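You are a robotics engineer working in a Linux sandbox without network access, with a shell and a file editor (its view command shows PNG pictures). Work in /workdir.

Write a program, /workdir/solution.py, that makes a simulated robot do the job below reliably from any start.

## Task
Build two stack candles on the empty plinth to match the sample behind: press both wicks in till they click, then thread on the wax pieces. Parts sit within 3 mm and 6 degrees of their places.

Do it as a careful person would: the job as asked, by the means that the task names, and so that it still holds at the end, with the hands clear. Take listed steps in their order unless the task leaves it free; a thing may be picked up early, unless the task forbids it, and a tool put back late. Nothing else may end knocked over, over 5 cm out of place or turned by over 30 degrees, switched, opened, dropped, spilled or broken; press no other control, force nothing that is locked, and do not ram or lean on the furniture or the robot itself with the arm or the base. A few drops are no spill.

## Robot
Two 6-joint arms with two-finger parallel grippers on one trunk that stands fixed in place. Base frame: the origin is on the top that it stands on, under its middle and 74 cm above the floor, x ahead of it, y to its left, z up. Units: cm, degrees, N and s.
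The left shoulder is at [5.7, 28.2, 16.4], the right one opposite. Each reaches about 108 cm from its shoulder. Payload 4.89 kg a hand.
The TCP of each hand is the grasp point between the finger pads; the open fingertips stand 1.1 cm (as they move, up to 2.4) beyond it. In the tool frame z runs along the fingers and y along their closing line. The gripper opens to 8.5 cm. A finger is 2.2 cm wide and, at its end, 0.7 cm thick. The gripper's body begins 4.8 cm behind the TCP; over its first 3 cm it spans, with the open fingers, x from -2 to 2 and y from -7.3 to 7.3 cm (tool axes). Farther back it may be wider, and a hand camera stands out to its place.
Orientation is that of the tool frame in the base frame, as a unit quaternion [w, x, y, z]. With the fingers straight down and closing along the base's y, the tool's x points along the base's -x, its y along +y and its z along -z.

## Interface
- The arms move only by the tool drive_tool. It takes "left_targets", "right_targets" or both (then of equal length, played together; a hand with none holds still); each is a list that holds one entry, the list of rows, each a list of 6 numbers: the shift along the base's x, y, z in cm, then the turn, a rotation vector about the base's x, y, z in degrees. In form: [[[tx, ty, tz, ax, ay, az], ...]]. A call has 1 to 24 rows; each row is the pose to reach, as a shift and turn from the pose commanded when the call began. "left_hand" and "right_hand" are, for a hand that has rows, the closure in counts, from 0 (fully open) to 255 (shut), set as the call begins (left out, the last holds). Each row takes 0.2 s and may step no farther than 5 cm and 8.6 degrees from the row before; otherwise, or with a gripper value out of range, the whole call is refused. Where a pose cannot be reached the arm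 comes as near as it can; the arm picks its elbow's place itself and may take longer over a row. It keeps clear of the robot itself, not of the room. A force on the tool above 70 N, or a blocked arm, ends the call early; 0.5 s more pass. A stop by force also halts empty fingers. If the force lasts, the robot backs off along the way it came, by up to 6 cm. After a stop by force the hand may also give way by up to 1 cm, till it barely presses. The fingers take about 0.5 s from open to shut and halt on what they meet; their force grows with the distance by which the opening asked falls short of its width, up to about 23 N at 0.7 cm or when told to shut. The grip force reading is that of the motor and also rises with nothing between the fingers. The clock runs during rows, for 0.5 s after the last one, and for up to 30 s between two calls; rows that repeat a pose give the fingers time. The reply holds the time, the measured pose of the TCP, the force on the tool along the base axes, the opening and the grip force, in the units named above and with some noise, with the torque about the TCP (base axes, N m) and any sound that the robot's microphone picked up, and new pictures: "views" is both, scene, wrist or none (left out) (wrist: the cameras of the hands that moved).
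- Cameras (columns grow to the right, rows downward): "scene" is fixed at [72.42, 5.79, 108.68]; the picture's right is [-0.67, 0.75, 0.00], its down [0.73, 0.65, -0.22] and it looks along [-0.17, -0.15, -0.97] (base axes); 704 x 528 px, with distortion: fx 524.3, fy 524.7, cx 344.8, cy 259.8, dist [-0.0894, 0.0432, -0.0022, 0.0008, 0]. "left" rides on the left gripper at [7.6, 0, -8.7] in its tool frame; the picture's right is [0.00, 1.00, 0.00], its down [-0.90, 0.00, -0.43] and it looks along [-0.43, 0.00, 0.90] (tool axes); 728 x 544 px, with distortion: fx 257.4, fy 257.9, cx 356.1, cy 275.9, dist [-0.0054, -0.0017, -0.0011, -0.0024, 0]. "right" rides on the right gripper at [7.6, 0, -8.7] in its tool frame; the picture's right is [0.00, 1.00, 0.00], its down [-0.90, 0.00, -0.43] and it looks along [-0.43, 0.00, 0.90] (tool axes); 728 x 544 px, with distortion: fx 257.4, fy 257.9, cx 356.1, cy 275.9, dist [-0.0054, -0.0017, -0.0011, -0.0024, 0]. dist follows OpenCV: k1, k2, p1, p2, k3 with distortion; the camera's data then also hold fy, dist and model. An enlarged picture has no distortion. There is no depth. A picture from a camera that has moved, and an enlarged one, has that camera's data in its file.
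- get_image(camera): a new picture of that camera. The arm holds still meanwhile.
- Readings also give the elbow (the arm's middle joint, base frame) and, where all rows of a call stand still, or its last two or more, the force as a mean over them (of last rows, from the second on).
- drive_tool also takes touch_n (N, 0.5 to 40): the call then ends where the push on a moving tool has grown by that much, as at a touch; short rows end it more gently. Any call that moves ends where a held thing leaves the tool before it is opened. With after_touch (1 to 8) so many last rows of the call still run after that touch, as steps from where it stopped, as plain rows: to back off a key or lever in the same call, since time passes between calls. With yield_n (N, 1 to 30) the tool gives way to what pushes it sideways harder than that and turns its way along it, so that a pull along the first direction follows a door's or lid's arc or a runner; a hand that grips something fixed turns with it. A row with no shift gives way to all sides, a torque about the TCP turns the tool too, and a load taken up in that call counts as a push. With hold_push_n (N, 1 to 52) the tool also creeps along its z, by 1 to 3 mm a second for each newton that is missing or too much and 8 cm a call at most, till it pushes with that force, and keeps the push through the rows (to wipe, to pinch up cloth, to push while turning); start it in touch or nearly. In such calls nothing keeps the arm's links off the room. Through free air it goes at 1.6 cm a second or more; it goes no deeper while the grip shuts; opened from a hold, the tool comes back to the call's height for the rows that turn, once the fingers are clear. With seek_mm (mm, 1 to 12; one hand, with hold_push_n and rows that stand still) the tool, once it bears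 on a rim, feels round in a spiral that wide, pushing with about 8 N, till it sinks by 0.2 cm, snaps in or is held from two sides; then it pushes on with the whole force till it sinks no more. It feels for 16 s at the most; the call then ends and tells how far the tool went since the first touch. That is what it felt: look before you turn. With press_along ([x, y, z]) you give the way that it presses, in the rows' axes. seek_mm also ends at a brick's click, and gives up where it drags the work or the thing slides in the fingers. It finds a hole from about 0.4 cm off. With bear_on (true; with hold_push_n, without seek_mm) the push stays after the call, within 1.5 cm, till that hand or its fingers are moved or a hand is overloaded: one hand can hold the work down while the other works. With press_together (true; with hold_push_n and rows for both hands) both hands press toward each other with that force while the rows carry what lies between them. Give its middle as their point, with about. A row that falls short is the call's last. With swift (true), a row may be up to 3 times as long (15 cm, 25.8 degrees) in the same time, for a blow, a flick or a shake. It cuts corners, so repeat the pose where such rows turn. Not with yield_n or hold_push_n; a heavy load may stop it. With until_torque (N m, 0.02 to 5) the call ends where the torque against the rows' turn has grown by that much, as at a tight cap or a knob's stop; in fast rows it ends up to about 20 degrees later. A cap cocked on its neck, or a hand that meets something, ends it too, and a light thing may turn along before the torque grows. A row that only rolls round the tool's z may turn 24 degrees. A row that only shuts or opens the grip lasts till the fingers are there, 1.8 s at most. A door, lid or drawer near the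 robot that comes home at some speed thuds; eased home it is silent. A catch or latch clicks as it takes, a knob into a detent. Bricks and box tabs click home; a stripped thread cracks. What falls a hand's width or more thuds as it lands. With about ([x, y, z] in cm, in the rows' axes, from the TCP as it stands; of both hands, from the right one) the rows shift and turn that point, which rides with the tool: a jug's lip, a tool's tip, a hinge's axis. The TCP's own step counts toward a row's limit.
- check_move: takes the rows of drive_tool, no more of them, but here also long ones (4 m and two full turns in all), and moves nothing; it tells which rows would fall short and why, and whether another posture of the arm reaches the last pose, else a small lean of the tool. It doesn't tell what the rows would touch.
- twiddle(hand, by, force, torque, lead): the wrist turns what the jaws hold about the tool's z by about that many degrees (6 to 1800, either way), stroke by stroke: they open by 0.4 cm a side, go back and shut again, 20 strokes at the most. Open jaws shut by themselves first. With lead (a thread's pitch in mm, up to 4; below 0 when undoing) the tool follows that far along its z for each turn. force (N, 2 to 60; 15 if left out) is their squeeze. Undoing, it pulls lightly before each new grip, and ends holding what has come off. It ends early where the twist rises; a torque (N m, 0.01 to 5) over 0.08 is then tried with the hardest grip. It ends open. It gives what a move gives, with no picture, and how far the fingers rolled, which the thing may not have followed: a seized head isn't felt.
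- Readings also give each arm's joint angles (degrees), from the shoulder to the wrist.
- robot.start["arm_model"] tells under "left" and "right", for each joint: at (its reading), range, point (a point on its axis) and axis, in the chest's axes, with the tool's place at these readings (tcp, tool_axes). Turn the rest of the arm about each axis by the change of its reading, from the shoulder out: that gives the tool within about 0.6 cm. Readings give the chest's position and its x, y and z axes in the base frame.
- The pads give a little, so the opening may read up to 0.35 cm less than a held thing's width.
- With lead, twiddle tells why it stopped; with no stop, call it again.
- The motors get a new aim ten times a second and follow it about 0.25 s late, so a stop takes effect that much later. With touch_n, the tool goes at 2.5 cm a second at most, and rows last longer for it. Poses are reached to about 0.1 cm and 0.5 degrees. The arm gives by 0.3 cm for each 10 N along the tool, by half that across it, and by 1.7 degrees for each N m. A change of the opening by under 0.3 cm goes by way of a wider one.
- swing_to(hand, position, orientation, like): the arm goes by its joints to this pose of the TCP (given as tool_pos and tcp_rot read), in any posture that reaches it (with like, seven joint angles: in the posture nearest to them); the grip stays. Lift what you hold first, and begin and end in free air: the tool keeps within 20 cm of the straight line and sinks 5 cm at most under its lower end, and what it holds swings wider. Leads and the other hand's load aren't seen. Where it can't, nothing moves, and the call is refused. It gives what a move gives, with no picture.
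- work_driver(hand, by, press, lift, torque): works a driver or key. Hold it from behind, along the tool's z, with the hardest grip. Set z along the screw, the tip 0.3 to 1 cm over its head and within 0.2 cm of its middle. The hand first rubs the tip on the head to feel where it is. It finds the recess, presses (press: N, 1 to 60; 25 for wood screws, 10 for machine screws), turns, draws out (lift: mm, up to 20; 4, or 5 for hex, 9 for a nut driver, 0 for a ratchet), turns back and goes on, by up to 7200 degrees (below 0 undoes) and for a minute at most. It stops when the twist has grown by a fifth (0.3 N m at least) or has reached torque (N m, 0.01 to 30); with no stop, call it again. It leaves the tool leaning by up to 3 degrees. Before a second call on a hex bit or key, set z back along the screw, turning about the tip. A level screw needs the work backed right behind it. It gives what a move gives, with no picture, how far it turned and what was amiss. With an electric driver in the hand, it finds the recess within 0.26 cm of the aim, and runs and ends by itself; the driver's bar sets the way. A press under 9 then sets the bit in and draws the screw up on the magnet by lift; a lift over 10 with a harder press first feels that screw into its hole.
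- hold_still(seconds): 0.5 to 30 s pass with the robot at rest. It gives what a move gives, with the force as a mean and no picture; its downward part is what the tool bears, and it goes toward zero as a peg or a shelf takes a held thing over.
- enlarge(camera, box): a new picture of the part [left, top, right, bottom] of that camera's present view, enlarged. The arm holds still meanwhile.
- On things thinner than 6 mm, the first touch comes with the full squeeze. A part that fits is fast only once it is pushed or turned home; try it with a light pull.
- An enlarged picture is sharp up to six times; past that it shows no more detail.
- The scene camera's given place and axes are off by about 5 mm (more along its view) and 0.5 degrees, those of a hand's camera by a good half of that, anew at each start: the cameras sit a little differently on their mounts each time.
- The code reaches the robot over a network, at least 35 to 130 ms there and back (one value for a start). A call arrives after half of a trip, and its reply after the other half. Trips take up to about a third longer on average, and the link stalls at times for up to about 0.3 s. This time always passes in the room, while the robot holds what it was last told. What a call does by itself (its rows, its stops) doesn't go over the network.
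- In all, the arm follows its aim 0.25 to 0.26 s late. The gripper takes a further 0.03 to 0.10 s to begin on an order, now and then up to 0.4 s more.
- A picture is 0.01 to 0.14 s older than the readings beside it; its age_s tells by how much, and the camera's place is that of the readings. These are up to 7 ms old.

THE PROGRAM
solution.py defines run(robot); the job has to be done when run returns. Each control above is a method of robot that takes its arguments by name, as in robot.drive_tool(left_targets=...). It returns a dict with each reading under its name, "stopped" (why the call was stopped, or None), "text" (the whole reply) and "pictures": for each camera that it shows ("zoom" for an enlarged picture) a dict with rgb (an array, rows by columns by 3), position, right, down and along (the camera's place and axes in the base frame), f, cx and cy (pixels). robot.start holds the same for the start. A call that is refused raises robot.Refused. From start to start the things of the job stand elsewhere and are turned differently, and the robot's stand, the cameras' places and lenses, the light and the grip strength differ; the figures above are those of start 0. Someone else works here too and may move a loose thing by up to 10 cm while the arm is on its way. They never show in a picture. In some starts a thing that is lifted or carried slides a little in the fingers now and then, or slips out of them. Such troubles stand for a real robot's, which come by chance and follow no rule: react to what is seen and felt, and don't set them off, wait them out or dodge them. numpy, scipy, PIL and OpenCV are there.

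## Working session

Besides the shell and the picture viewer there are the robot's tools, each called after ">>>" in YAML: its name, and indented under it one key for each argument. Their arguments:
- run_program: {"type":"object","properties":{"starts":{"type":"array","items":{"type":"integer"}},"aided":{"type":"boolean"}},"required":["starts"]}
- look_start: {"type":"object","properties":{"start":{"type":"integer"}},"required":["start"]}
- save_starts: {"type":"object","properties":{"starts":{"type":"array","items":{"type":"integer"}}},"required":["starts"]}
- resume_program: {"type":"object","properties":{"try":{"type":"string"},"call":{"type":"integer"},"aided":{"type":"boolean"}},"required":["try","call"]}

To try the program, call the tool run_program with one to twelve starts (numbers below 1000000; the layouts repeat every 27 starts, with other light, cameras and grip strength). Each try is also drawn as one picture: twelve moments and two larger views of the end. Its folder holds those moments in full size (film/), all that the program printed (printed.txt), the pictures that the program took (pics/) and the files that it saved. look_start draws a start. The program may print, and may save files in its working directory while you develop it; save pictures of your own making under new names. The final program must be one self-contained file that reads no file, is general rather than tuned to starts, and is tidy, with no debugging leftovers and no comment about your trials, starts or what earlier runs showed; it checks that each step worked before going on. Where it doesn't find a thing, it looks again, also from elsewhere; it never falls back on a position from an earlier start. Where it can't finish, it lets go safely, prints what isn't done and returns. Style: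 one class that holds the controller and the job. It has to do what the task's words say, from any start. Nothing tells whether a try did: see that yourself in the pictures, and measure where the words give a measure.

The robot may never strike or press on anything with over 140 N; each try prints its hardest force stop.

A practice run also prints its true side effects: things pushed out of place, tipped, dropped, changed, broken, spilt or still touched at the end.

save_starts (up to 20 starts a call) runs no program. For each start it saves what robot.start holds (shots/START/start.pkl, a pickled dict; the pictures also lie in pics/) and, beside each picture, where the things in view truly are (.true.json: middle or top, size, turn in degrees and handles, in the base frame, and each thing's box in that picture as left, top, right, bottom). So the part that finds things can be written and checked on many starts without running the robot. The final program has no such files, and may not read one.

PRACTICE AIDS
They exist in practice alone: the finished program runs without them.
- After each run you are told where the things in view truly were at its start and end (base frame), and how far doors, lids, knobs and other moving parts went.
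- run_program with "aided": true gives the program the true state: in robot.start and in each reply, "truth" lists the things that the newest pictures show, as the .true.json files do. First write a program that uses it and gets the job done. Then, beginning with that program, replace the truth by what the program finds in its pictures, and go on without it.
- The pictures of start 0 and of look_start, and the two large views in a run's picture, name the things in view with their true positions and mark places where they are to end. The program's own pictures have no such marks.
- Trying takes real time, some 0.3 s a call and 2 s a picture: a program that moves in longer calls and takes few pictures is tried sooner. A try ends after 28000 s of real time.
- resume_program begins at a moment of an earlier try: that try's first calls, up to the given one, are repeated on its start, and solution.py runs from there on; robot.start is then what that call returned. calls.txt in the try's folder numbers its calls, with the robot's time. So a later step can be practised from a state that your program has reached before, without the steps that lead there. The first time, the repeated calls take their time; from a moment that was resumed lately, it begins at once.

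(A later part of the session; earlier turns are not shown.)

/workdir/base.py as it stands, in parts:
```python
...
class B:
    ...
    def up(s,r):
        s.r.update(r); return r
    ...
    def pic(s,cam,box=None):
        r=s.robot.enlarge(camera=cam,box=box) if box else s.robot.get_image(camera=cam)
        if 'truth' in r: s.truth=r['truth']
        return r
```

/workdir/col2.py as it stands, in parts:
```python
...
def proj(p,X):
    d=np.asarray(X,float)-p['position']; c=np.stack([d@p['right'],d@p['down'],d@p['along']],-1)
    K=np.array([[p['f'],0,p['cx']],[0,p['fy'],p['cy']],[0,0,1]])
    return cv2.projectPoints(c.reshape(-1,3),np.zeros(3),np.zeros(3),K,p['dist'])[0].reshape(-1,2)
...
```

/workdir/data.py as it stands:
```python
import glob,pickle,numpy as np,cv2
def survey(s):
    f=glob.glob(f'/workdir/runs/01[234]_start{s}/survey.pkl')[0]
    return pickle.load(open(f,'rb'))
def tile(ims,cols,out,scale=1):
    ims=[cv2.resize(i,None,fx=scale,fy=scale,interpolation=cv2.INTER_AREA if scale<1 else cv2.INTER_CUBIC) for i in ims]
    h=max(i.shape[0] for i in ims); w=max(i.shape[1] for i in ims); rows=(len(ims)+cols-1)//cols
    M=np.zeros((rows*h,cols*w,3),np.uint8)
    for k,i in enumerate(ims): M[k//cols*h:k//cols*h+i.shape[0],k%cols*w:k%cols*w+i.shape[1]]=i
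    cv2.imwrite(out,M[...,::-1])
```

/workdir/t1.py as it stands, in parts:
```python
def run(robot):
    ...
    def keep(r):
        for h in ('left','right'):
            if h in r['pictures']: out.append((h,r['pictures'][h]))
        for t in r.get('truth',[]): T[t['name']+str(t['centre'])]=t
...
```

View /workdir/pics/a.png

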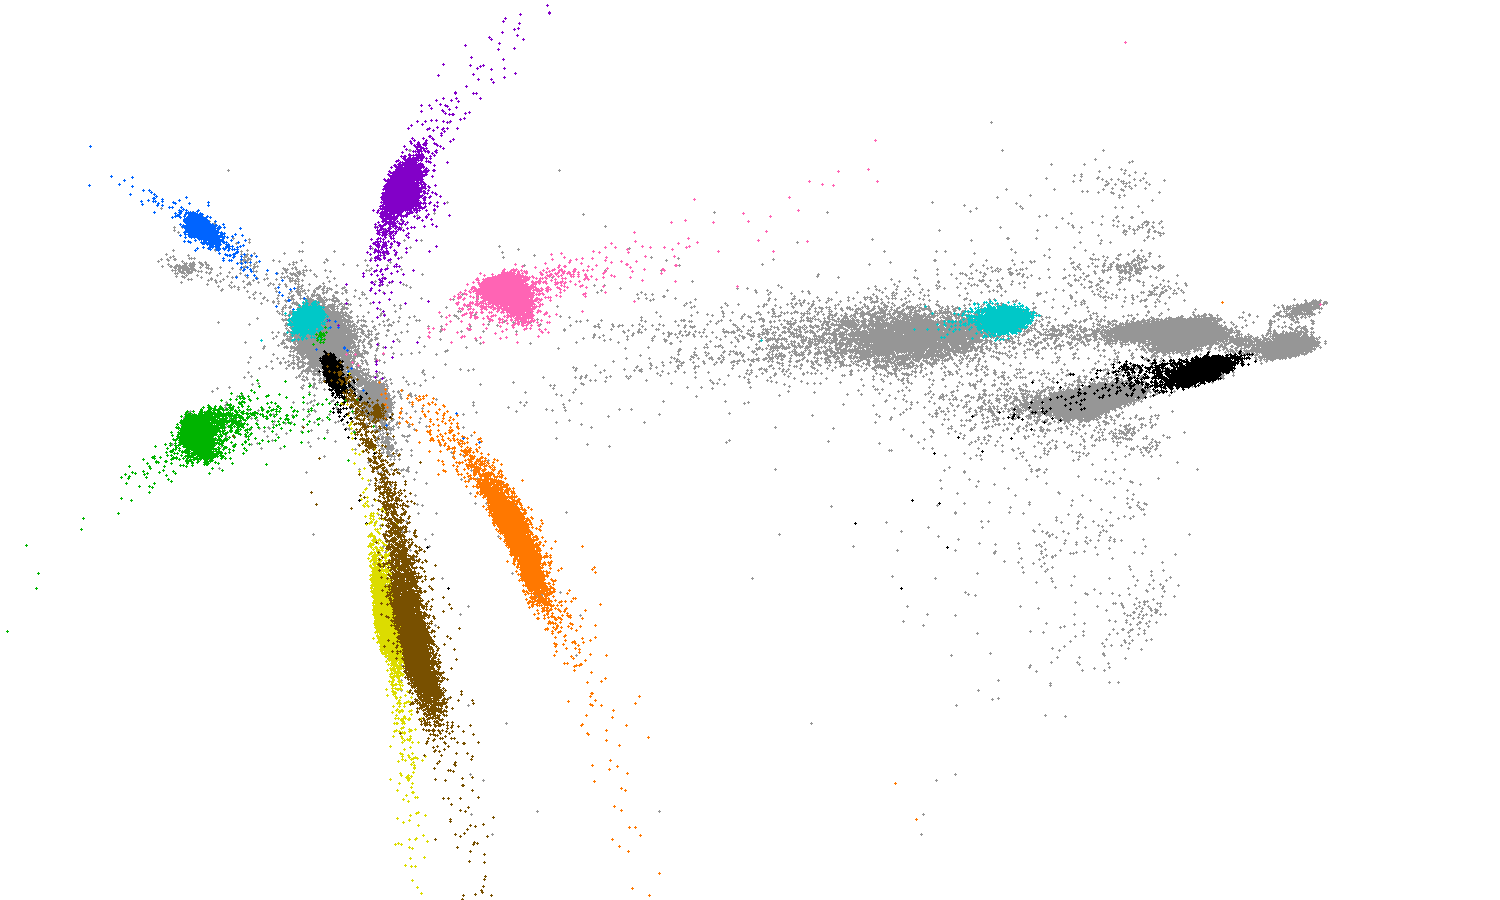

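```bash
mkdir -p /workdir/src && cd /workdir && cat > src/0_head.py <<'EOF'
"""Build two stack candles like the sample: click both wicks into the plinth, then thread on the wax.

Every part is gripped with the hand tilted and its camera on top. The wick then passes in
front of the camera, and a piece can be guided all the way down to its seat.
A hand's pose is (x, y, z, heading, tilt). Units: cm, degrees, N.
"""
from types import SimpleNamespace

import cv2
import numpy as np
from scipy.optimize import least_squares
from scipy.spatial.transform import Rotation

# The sample's two candles from the foot up.
CANDLES = (
    ("green disc", "pink ball", "yellow spindle", "purple drum", "orange cone", "cream dome"),
    ("orange drum", "pink spindle", "blue disc", "green cone", "yellow ball", "purple dome"),
)
# Outlines as (radius, height) from the foot up; for the wick, its stud and flange.
PROFILES = {
    "disc": ((2.3, 0), (2.6, 0.4), (2.6, 1.2), (2.3, 1.6)),
    "ball": ((1.1, 0), (1.6, 0.5), (1.91, 1.1), (2.0, 1.7), (1.91, 2.3), (1.6, 2.9), (1.1, 3.4)),
    "spindle": ((1.0, 0), (2.4, 0.8), (2.4, 1.6), (1.0, 2.4)),
    "drum": ((1.65, 0), (1.8, 0.3), (1.8, 2.5), (1.65, 2.8)),
    "cone": ((2.0, 0), (2.1, 0.1), (2.1, 0.8), (1.0, 2.8)),
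    "dome": ((1.4, 0), (1.5, 0.1), (1.5, 0.9), (1.33, 1.4), (0.95, 1.8), (0.3, 2.0)),
    "wick": ((1.0, 0), (1.9, 0.8), (1.9, 1.7)),
}
ONE_WAY_UP = ("cone", "dome", "wick")
WICK_LENGTH, ROD_RADIUS, STUD_LENGTH = 18.1, 0.165, 0.8
PLINTH = (10.0, 4.5, 2.0)  # half length, half width, height
SOCKET_OFFSET, SOCKET_RADIUS = 5.0, 1.1
SAMPLE_STAND = (11.5, 5.5, 5.0)
# Colours as log(red / green) and log(blue / green), less those of the table.
TONES = {
    "table": (0.0, 0.0), "grey": (-0.16, 0.21), "cream": (-0.11, 0.08), "pink": (0.33, 0.31),
    "orange": (0.35, -0.38), "yellow": (0.05, -0.62), "green": (-0.45, -0.09),
    "blue": (-0.44, 0.49), "purple": (0.06, 0.61),
}
LABELS = {name: number for number, name in enumerate(TONES)}

SIDES = {"left": 1, "right": -1}
UP = np.array([0.0, 0.0, 1.0])
TILT = 50.0  # of the hand that holds a part upright
TILT_RANGE = (47.0, 62.0)  # less, and the camera meets the wick; more, and the hand meets the table
PAD_HALF_WIDTH = 1.1
CLOSE_UP = [236, 212, 476, 392]  # the part of a hand's picture round the finger pads


def unit(vector):
    return vector / np.maximum(np.linalg.norm(vector, axis=-1, keepdims=True), 1e-9)


def level(heading):
    """The level unit vector of a heading."""
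    angle = np.radians(heading)
    return np.stack([np.cos(angle), np.sin(angle), np.zeros_like(angle)], -1)


def heading_of(vector):
    return np.degrees(np.arctan2(vector[1], vector[0]))


def tool_axes(poses):
    """The tool's axes, as columns, at one pose or many."""
    ahead, tilt = level(poses[..., 3]), np.radians(poses[..., 4:])
    x = np.cos(tilt) * ahead + np.sin(tilt) * UP
    z = np.sin(tilt) * ahead - np.cos(tilt) * UP
    return np.stack([x, np.cross(z, x), z], -1)


def leaning(heading, lean):
    """The axes of an upright thing after it has leant over toward a heading."""
    return Rotation.from_rotvec(level(heading + 90) * lean, degrees=True).as_matrix()


def lean_of(axes):
    return np.degrees(np.arccos(np.clip(axes[2, 2], -1, 1)))


def fingertip(opening):
    """How far the fingertips stand beyond the TCP."""
    return np.sqrt(5.7 ** 2 - (opening / 2 - 0.5) ** 2) - 3.19


def circle(count):
    return level(np.arange(count) * 360 / count)


EOF
cat > src/2_vision.py <<'EOF'
    # ---- Pictures ----

    def photo(self, hand, box=None):
        """A new view from a hand's camera, whole or enlarged."""
        if box is None:
            return self.view(hand, self.ask("get_image", camera=hand)["pictures"][hand])
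        return self.view(hand, self.ask("enlarge", camera=hand, box=box)["pictures"]["zoom"])

    def view(self, hand, picture):
        """A picture without distortion, with its camera and the colour label of each pixel."""
        rgb = np.asarray(picture["rgb"], np.float32)
        focal = np.array([picture["f"], picture.get("fy", picture["f"])], float)
        centre = np.array([picture["cx"], picture["cy"]], float)
        if picture.get("dist") is not None:
            matrix = np.array([[focal[0], 0, centre[0]], [0, focal[1], centre[1]], [0, 0, 1]])
            maps = cv2.initUndistortRectifyMap(
                matrix, np.array(picture["dist"], float), None, matrix, rgb.shape[1::-1], cv2.CV_32FC1)
            rgb = cv2.remap(rgb, *maps, cv2.INTER_CUBIC, borderMode=cv2.BORDER_REPLICATE).clip(0, 255)
        red, green, blue = cv2.split(np.log(cv2.GaussianBlur(rgb, (3, 3), 0.6) + 3))
        red, blue, light = red - green, blue - green, (red + green + blue) / 3
        if hand not in self.table_tone:
            brown = (abs(red - 0.19) < 0.15) & (abs(blue + 0.25) < 0.16) & (abs(light - 4.5) < 0.6)
            if not brown.any():
                raise RuntimeError("the table is not in sight")
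            self.table_tone[hand] = np.median(red[brown]), np.median(blue[brown])
        red, blue = red - self.table_tone[hand][0], blue - self.table_tone[hand][1]
        label = np.argmin([(red - r) ** 2 + (blue - b) ** 2 for r, b in TONES.values()], 0).astype(np.uint8)
        table = light[label == LABELS["table"]]
        view = SimpleNamespace(
            hand=hand, rgb=rgb, label=label, focal=focal, centre=centre, tool=self.tool(hand),
            light=light - (np.median(table) if table.size > 5000 else 4.5),
            given=(np.array(picture["position"], float),
                   np.array([picture[axis] for axis in ("right", "down", "along")], float)))
        self.mount(view)
        return view

    def mount(self, view):
        """Put the view's camera where the calibration says that it truly sits."""
        shift, turn = self.mounts[view.hand].reshape(2, 3) @ view.tool[1].T
        view.origin = view.given[0] + shift
        view.axes = view.given[1] @ Rotation.from_rotvec(turn).as_matrix().T

    def calibrate(self, views):
        """Find how the cameras sit on their mounts, so that all sightings of each part agree."""
        if len(self.sightings) < 8:
            return
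        left, mark, height, origin, ray, tool = map(np.array, zip(*self.sightings))
        mark = np.unique(mark, return_inverse=True)[1]
        weight = -ray[:, 2] ** 2 / (0.015 + 0.001 * (origin[:, 2] - height))

        def misfit(mounts):
            own = np.where(left[:, None], mounts[:6], mounts[6:])
            start = origin + np.einsum("nij,nj->ni", tool, own[:, :3])
            way = ray + np.cross(np.einsum("nij,nj->ni", tool, own[:, 3:]), ray)
            spots = (start + way * ((height - start[:, 2]) / way[:, 2])[:, None]).T[:2]
            means = [np.bincount(mark, row * weight ** 2) / np.bincount(mark, weight ** 2) for row in spots]
            errors = (spots - np.array(means)[:, mark]) * weight
            return np.r_[errors.ravel(), mounts / np.tile(np.repeat([0.25, 0.005], 3), 2)]

        mounts = least_squares(misfit, np.r_[self.mounts["left"], self.mounts["right"]],
                               loss="soft_l1", x_scale="jac").x
        self.mounts = {"left": mounts[:6], "right": mounts[6:]}
        for view in views:
            self.mount(view)

    def note_sighting(self, view, mark, point):
        ray = unit((point - view.origin) @ view.axes.T @ view.given[1])
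        self.sightings.append((view.hand == "left", mark, point[2], view.given[0], ray, view.tool[1]))

    @staticmethod
    def project(view, points):
        """Pixels of points, and how many pixels a centimetre takes there."""
        local = (points - view.origin) @ view.axes.T
        depth = np.maximum(local[..., 2:], 0.5)
        return local[..., :2] / depth * view.focal + view.centre, view.focal[0] / depth[..., 0]

    @staticmethod
    def unproject(view, pixel, height):
        ray = np.r_[(pixel - view.centre) / view.focal, 1] @ view.axes
        return view.origin + ray * (height - view.origin[2]) / min(ray[2], -0.01)

    @staticmethod
    def sample(image, pixels):
        """An image's values at a 2D array of pixels; zero outside it."""
        return cv2.remap(image, pixels.clip(-9, 9999).astype(np.float32), None, cv2.INTER_LINEAR)

    @staticmethod
    def inside(view, pixels, rim=3):
        return ((pixels > rim) & (pixels < np.array(view.label.shape[::-1]) - rim)).all(-1)

    def unhidden(self, view, points):
        """Whether points lie in a whole view, above the rows that the fingers take."""
        pixels = self.project(view, points)[0]
        return self.inside(view, pixels) & (pixels[..., 1] < view.centre[1] + 0.12 * view.focal[1])

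    # ---- Fitting models to pictures ----

    @staticmethod
    def model(points=(), colour=None, holes=(), rod=()):
        """What shows of a thing: a coloured convex body, holes (centre, radius, facing), a rod."""
        return SimpleNamespace(points=np.array(points), colour=colour, holes=holes, rod=np.array(rod))

    def features(self, view, model, origin, axes):
        """Points on the edges of a model as a view would show it, with their normals in the picture."""
        if len(model.points):
            points = origin + model.points @ axes.T
            pixels = self.project(view, points)[0]
            hull = cv2.convexHull(pixels.astype(np.float32), returnPoints=False)[:, 0]
            hull = np.r_[hull, hull[0]]
            sides = np.diff(pixels[hull], axis=0)
            run = np.r_[0, np.cumsum(np.linalg.norm(sides, axis=1))]
            stops = (np.arange(48) + 0.5) / 48 * run[-1]
            normals = unit(sides[np.searchsorted(run, stops).clip(1) - 1]) @ [[0, -1], [1, 0]]
            yield "outline", np.stack([np.interp(stops, run, row) for row in points[hull].T], 1), normals
        for centre, radius, facing in model.holes:
            centre = origin + axes @ centre
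            if facing * unit(view.origin - centre) @ axes[:, 2] > 0.4:
                points = centre + radius * circle(24) @ axes.T
                pixels = self.project(view, points)[0]
                along = unit(np.roll(pixels, -1, 0) - np.roll(pixels, 1, 0))
                yield "hole", points, -facing * along @ [[0, -1], [1, 0]]
        if len(model.rod):
            points = origin + model.rod[:, None] * axes[:, 2]
            along = unit(self.project(view, points + 0.1 * axes[:, 2])[0] - self.project(view, points)[0])
            yield "rod", points, along @ [[0, -1], [1, 0]]

    def edges(self, view, kind, colour, points, normals, reach):
        """For each point, how many pixels along its normal the edge truly lies, and if there is one."""
        pixels, scale = self.project(view, points)
        span = int(2 * min(reach * np.median(scale), 60)) + 4
        half_rod = np.clip(np.round(2 * ROD_RADIUS * scale), 2, 40).astype(int) if kind == "rod" else 0
        pad = int(np.max(half_rod)) + 5
        steps = np.arange(-span - pad, span + pad + 1) / 2
        line = pixels[:, None] + normals[:, None] * steps[:, None]
        rgb = cv2.GaussianBlur(self.sample(view.rgb, line), (5, 1), 1.0)
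        slope = np.gradient(rgb, axis=1) * 2
        strength = np.linalg.norm(slope, axis=2)
        rows, middle = np.arange(len(points))[:, None], np.arange(pad, pad + 2 * span + 1)
        label = cv2.remap(view.label, line.clip(-9, 9999).astype(np.float32), None, cv2.INTER_NEAREST)
        if kind == "outline":
            own = cv2.blur((label == LABELS[colour]).astype(np.float32), (3, 1))
            strength, gate = strength[:, middle], own[:, middle - 4] * (1.1 - own[:, middle + 4])
        elif kind == "hole":
            strength = np.maximum(slope.mean(2), -0.3 * slope.mean(2))[:, middle] * 4
            gate = np.ones_like(strength)
        else:
            strength = np.sqrt(strength[rows, middle - half_rod[:, None]] * strength[rows, middle + half_rod[:, None]])
            gate = (label[:, middle] <= LABELS["cream"]) * (rgb[:, middle, 2] > 70) * 1.0
        score = strength * cv2.dilate(gate, np.ones((1, 3)))
        best = score[:, 1:-1].argmax(1)[:, None] + 1
        before, peak, after = (strength[rows, best + step][:, 0] for step in (-1, 0, 1))
        fine = np.clip((after - before) / np.maximum(2 * (2 * peak - before - after), 1e-6), -1, 1)
        return (best[:, 0] + fine - span) / 2, score[rows, best][:, 0] > 4

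    def fit(self, model, origin, axes, views, shift, turn=0.0, reach=(0.6, 0.3, 0.15, 0.1)):
        """Move a model till its edges lie on those in the views.

        shift and turn tell how far off the given pose may be, along and about the base axes.
        The result holds the pose, and for each kind of edge the share that was matched.
        """
        slack = np.maximum(np.r_[np.broadcast_to(shift, 3), np.radians(np.broadcast_to(turn, 3))], 1e-5)
        pivot = model.points.mean(0) if len(model.points) else np.zeros(3)
        moved, shares = np.zeros(6), {}
        for distance in reach:
            rows, gaps, weights, sizes, kinds = [], [], [], [], []
            middle = origin + axes @ pivot
            for view in views:
                for kind, points, normals in self.features(view, model, origin, axes):
                    pixels, scale = self.project(view, points)
                    seen = self.inside(view, pixels)
                    if seen.sum() < 0.5 * len(seen):
                        continue
                    gap, found = self.edges(view, kind, model.colour, points, normals, distance)
                    skew = ((pixels - view.centre) / view.focal * normals).sum(1)
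                    pull = np.c_[normals, -skew] @ view.axes * scale[:, None]
                    rows.append(np.c_[pull, np.cross(points - middle, pull)][seen])
                    gaps.append(gap[seen])
                    weights.append(found[seen])
                    sizes.append(scale[seen])
                    kinds += [kind] * seen.sum()
            if not rows:
                break
            rows, gaps, found, scale = map(np.concatenate, (rows, gaps, weights, sizes))
            noise, step = 0.4 + 0.02 * scale, np.zeros(6)
            for tolerance in (noise + distance * scale, noise + 0.4 * distance * scale, noise + 0.2 * distance * scale):
                weight = found / (1 + ((gaps - rows @ step) / tolerance) ** 2) ** 2 / (2 * noise) ** 2
                step = np.linalg.solve(rows.T * weight @ rows + np.diag(slack ** -2),
                                       rows.T * weight @ gaps - moved / slack ** 2)
            moved += step
            axes = Rotation.from_rotvec(step[3:]).as_matrix() @ axes
            origin = middle + step[:3] - axes @ pivot
            match = found * np.exp(-((gaps - rows @ step) / (0.6 + 0.05 * scale)) ** 2)
            shares = {kind: match[np.array(kinds) == kind].mean() for kind in set(kinds)}
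        return SimpleNamespace(origin=origin, axes=axes, **{"outline": 0.0, "hole": 0.0, "rod": 0.0, **shares})

EOF
cat > src/1_init.py <<'EOF'
class CandleBuilder:
    """Sees the parts with the hand cameras, moves the arms among them and builds the candles."""

    def __init__(self, robot):
        self.robot = robot
        self.readings = dict(robot.start)
        self.table_tone = {}
        self.mounts = {hand: np.zeros(6) for hand in SIDES}
        self.sightings = []

    def tool(self, hand):
        """The measured position and axes of a hand's tool."""
        w, x, y, z = self.readings[f"{hand}_tcp_rot"]
        return np.array(self.readings[f"{hand}_tool_pos"], float), Rotation.from_quat([x, y, z, w]).as_matrix()

EOF
cat > tv.py <<'EOF'
from data import *
import types,sys
exec(open('src/0_head.py').read()+open('src/1_init.py').read()+open('src/2_vision.py').read())
def tool_from(p):
    A=np.array([p['right'],p['down'],p['along']]); M=np.array([[0,1,0],[-0.9026,0,-0.4304],[-0.4304,0,0.9026]])
    R=A.T@M; return p['position']-R@[7.6,0,-8.7],R
def load(s):
    V,T=survey(s); J=CandleBuilder(types.SimpleNamespace(start={})); views=[]
    for h,p in V[2:]+V[:2]:
        J.tool=lambda h,p=p:tool_from(p); views.append(J.view(h,p))
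    return J,views,T
def body(prof): return np.concatenate([r*circle(48)+z*UP for r,z in prof])
if __name__=='__main__':
    import time,collections
    Q=collections.defaultdict(list); E=[]
    for s in range(27,54,2):
        J,views,T=load(s); t0=time.time()
        for rnd in range(2):
            J.sightings=[]; err=[]
            for k,t in enumerate(T):
                if 'wax' not in t['name']: continue
                c,_,sh=t['name'].split(); o=np.array(t['centre'])*[1,1,0]
                for v in views:
                    if not J.unhidden(v,o): continue
                    f=J.fit(J.model(body(PROFILES[sh]),c),o,np.eye(3),[v],(2,2,0))
                    if f.outline>.6: J.note_sighting(v,k,f.origin+UP*t['centre'][2]); err.append(f.origin-o)
                    if rnd:
                        rival=[n.split()[1] for C in CANDLES for n in C if n.split()[0]==c and n.split()[1]!=sh]
                        Q[c+sh].append((f.outline,J.fit(J.model(body(PROFILES[rival[0]]),c),o,np.eye(3),[v],(2,2,0)).outline if rival else 0))
            err=np.array(err)[:,:2]; print(s,len(err),err.mean(0).round(3),err.std(0).round(3),end=' | ')
            J.calibrate(views)
        print(np.round(np.r_[J.mounts['left'],J.mounts['right']]*np.tile([1,1,1,57,57,57],2),2),round(time.time()-t0,1))
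    for k,q in Q.items(): q=np.array(q); print(k,np.percentile(q[:,0],[5,25,50,90]).round(2),np.percentile(q[:,1],[50,90,100]).round(2),(q[:,1]>q[:,0]).sum(),len(q))
EOF
python3 tv.py
```

```text
27 23 [-0.14  -0.361] [0.256 0.607] | 27 30 [-0.003 -0.136] [0.166 0.311] | [-0.47  0.23  0.16  0.08  0.03 -0.01 -0.16 -0.31  0.41  0.32 -0.29 -0.13] 0.3
29 31 [-0.016 -0.334] [0.151 0.239] | 29 33 [ 0.072 -0.099] [0.089 0.17 ] | [-0.07  0.11  0.05 -0.19 -0.04 -0.16  0.08  0.09 -0.2  -0.   -0.19 -0.25] 0.3
31 33 [-0.067 -0.137] [0.209 0.212] | 31 34 [-0.096 -0.048] [0.086 0.116] | [ 0.01  0.25  0.2  -0.05 -0.14  0.46  0.29 -0.08 -0.18 -0.14 -0.25  0.34] 0.2
33 36 [-0.403  0.049] [0.169 0.436] | 33 38 [ 0.017 -0.108] [0.133 0.161] | [-0.12  0.37 -0.09  0.39 -0.34 -0.17 -0.12 -0.19  0.02  0.14 -0.2   0.21] 0.3
35 34 [ 0.055 -0.157] [0.149 0.232] | 35 35 [ 0.048 -0.072] [0.094 0.132] | [ 0.22  0.06 -0.53 -0.23 -0.2  -0.07 -0.05 -0.1   0.32 -0.11 -0.06 -0.27] 0.3
37 40 [-0.197 -0.238] [0.248 0.191] | 37 40 [-0.145 -0.189] [0.097 0.107] | [ 0.02  0.05  0.11  0.2  -0.21 -0.1   0.44 -0.24 -0.33 -0.11 -0.19  0.11] 0.3
39 33 [-0.313  0.187] [0.128 0.424] | 39 39 [0.179 0.048] [0.088 0.091] | [-0.33  0.05  0.03  0.26 -0.29  0.16 -0.27 -0.07  0.35  0.05 -0.26  0.07] 0.3
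41 22 [-0.079  0.38 ] [0.213 0.266] | 41 23 [0.003 0.142] [0.092 0.133] | [ 0.01  0.06  0.    0.06 -0.11  0.21 -0.33 -0.2  -0.02  0.04  0.04  0.13] 0.2
43 43 [-0.605 -0.341] [0.188 0.474] | 43 46 [-0.112 -0.061] [0.082 0.102] | [-0.36  0.28  0.19 -0.12 -0.18  0.01 -0.54  0.19  0.42 -0.1  -0.03  0.01] 0.3
45 35 [-0.042  0.266] [0.42  0.306] | 45 35 [-0.119 -0.156] [0.075 0.18 ] | [ 0.44  0.26 -0.13  0.15  0.01  0.39 -0.07 -0.3   0.14 -0.04 -0.41  0.15] 0.3
47 31 [-0.061 -0.24 ] [0.369 0.452] | 47 31 [-0.091  0.036] [0.137 0.116] | [ 0.32  0.34 -0.2  -0.06 -0.48 -0.29  0.31 -0.66  0.07 -0.05  0.01 -0.14] 0.3
49 39 [-0.266 -0.037] [0.145 0.421] | 49 42 [-0.012 -0.03 ] [0.092 0.105] | [-0.15  0.27  0.06 -0.12 -0.13  0.45 -0.12 -0.24  0.04 -0.12 -0.27 -0.02] 0.3
51 28 [0.222 0.002] [0.15  0.355] | 51 32 [ 0.025 -0.084] [0.095 0.156] | [ 0.09  0.04  0.02 -0.08  0.03 -0.13 -0.   -0.34  0.57  0.04 -0.07 -0.33] 0.3
53 41 [ 0.068 -0.028] [0.127 0.271] | 53 40 [ 0.085 -0.042] [0.087 0.099] | [ 0.03 -0.29  0.04 -0.    0.07 -0.16  0.11  0.12 -0.13 -0.05 -0.07 -0.17] 0.3
greendisc [0.49 0.63 0.68 0.82] [0.29 0.37 0.45] 1 53
pinkball [0.47 0.55 0.61 0.7 ] [0.4  0.54 0.6 ] 3 57
yellowspindle [0.5  0.63 0.72 0.85] [0.35 0.5  0.55] 0 56
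purpledrum [0.23 0.6  0.67 0.84] [0.36 0.42 0.45] 4 52
orangecone [0.51 0.59 0.69 0.89] [0.46 0.56 0.65] 1 58
creamdome [0.56 0.63 0.78 0.87] [0. 0. 0.] 0 49
orangedrum [0.54 0.6  0.69 0.85] [0.45 0.59 0.66] 2 56
pinkspindle [0.59 0.68 0.76 0.86] [0.4  0.5  0.59] 0 50
bluedisc [0.49 0.59 0.66 0.78] [0. 0. 0.] 0 55
greencone [0.51 0.64 0.74 0.88] [0.36 0.46 0.57] 1 59
yellowball [0.44 0.56 0.62 0.73] [0.41 0.54 0.61] 3 58
purpledome [0.52 0.62 0.71 0.91] [0.3  0.36 0.41] 0 58
```

```bash
cd /workdir && cat >> data.py <<'EOF'
import json
def picfile(f):
    p={k:(np.array(v) if isinstance(v,list) else v) for k,v in json.load(open(f[:-4]+'.json')).items()}
    p['rgb']=cv2.imread(f)[...,::-1].copy(); return p
def overlay(J,v,model,origin,axes,size=300,half=None,reach=.15):
    P=origin+(model.points if len(model.points) else np.array([h[0] for h in model.holes]) if len(model.holes) else model.rod[:,None]*[0,0,1])@axes.T
    uv,sc=J.project(v,P); c=(uv.max(0)+uv.min(0))/2; half=half or max((uv.max(0)-uv.min(0)).max()*.62,np.median(sc)*1.6)
    k=size/2/half; M=np.array([[k,0,size/2-k*c[0]],[0,k,size/2-k*c[1]]])
    im=cv2.warpAffine(v.rgb,M,(size,size),flags=cv2.INTER_CUBIC).clip(0,255).astype(np.uint8).copy()
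    for kind,pts,n in J.features(v,model,origin,axes):
        g,ok=J.edges(v,kind,model.colour,pts,n,reach); u=J.project(v,pts)[0]
        for a,b,o in zip(u,u+n*g[:,None],ok):
            cv2.circle(im,tuple(np.round((M@[*a,1])*16).astype(int)),20,(255,255,255),-1,cv2.LINE_AA,4)
            if o: cv2.circle(im,tuple(np.round((M@[*b,1])*16).astype(int)),20,(255,0,0),-1,cv2.LINE_AA,4)
    return im
EOF
cat > tv2.py <<'EOF'
from tv import *
J,views,T=load(27); ims=[]
for vi in (1,3,4):
  v=views[vi]
  for t in T:
    if 'wax' not in t['name']: continue
    c,_,sh=t['name'].split(); o=np.array(t['centre'])*[1,1,0]
    if not J.unhidden(v,o): continue
    m=J.model(body(PROFILES[sh]),c); f=J.fit(m,o,np.eye(3),[v],(2,2,0),reach=(1,.5,.2,.1))
    im=overlay(J,v,m,f.origin,f.axes,260); cv2.putText(im,f'{sh} {f.outline:.2f}',(3,15),0,.5,(255,255,0)); ims.append(im)
tile(ims[:24],6,'pics/a.png')
EOF
python3 tv2.py
```

```text
(no output)
```

View /workdir/pics/a.png

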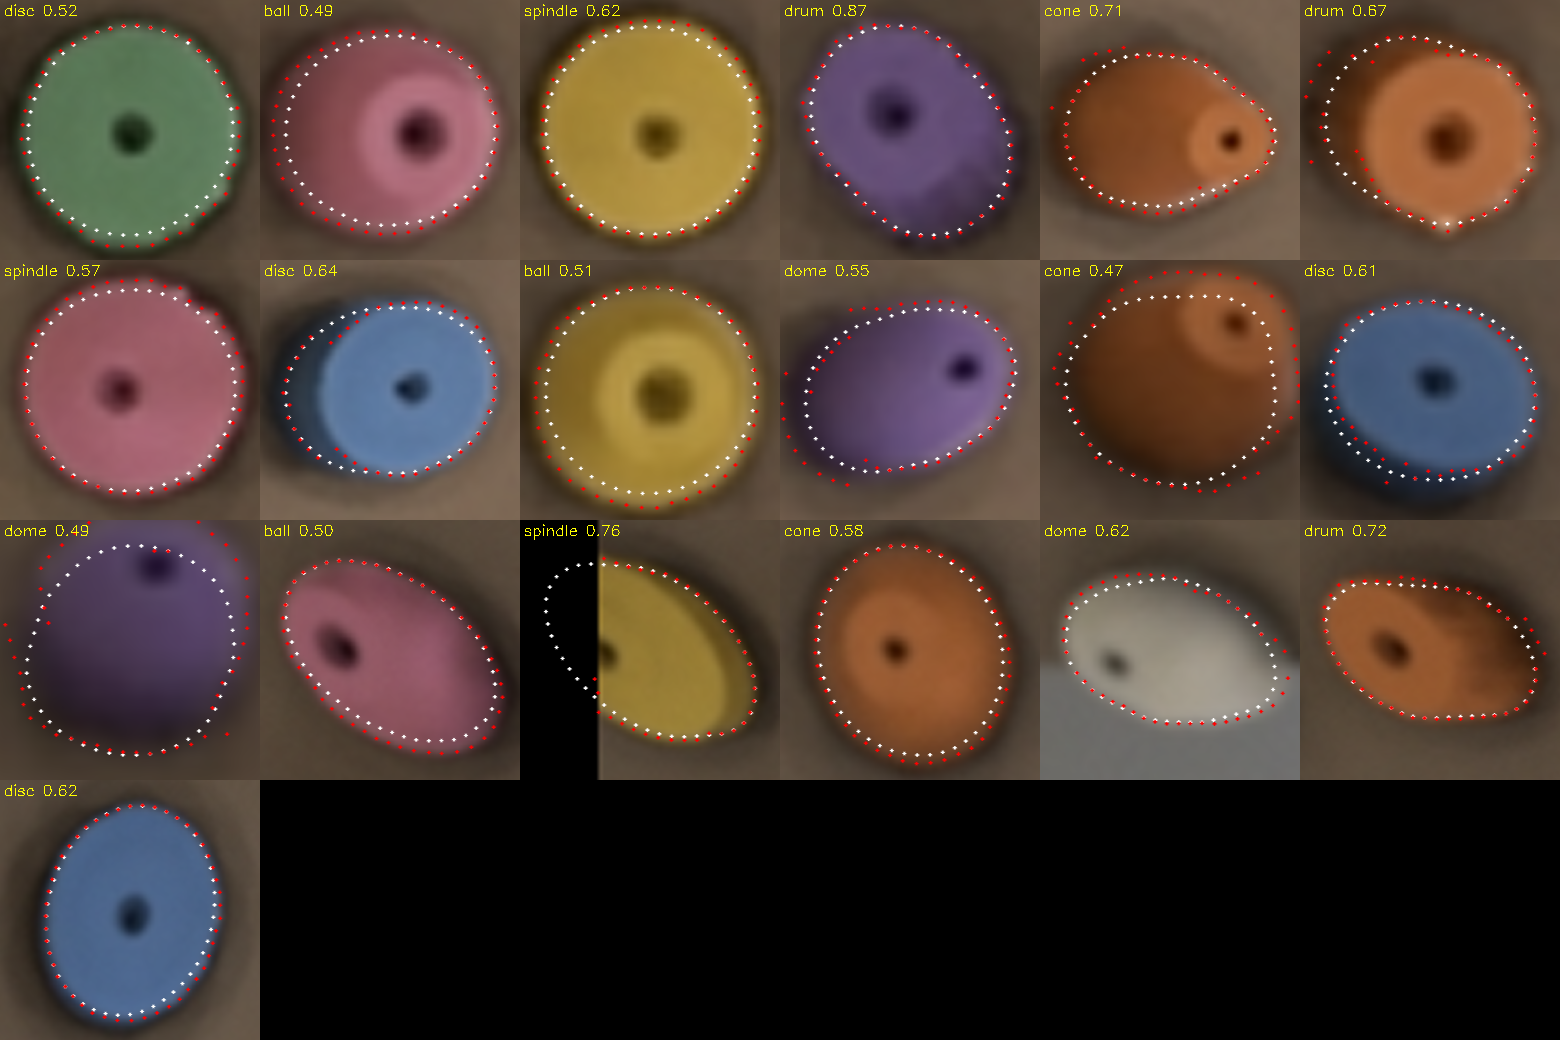

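```bash
cd /workdir && ls && wc -l src/* *.py
```

```text
base.py
col.py
col2.py
data.py
mont.py
pics
runs
shots
solution.py
src
start0
survey.py
t1.py
tv.py
tv2.py
   89 src/0_head.py
   15 src/1_init.py
  195 src/2_vision.py
   32 base.py
   29 col.py
   32 col2.py
   25 data.py
   11 mont.py
   55 solution.py
   11 survey.py
   23 t1.py
   33 tv.py
   11 tv2.py
  561 total
```

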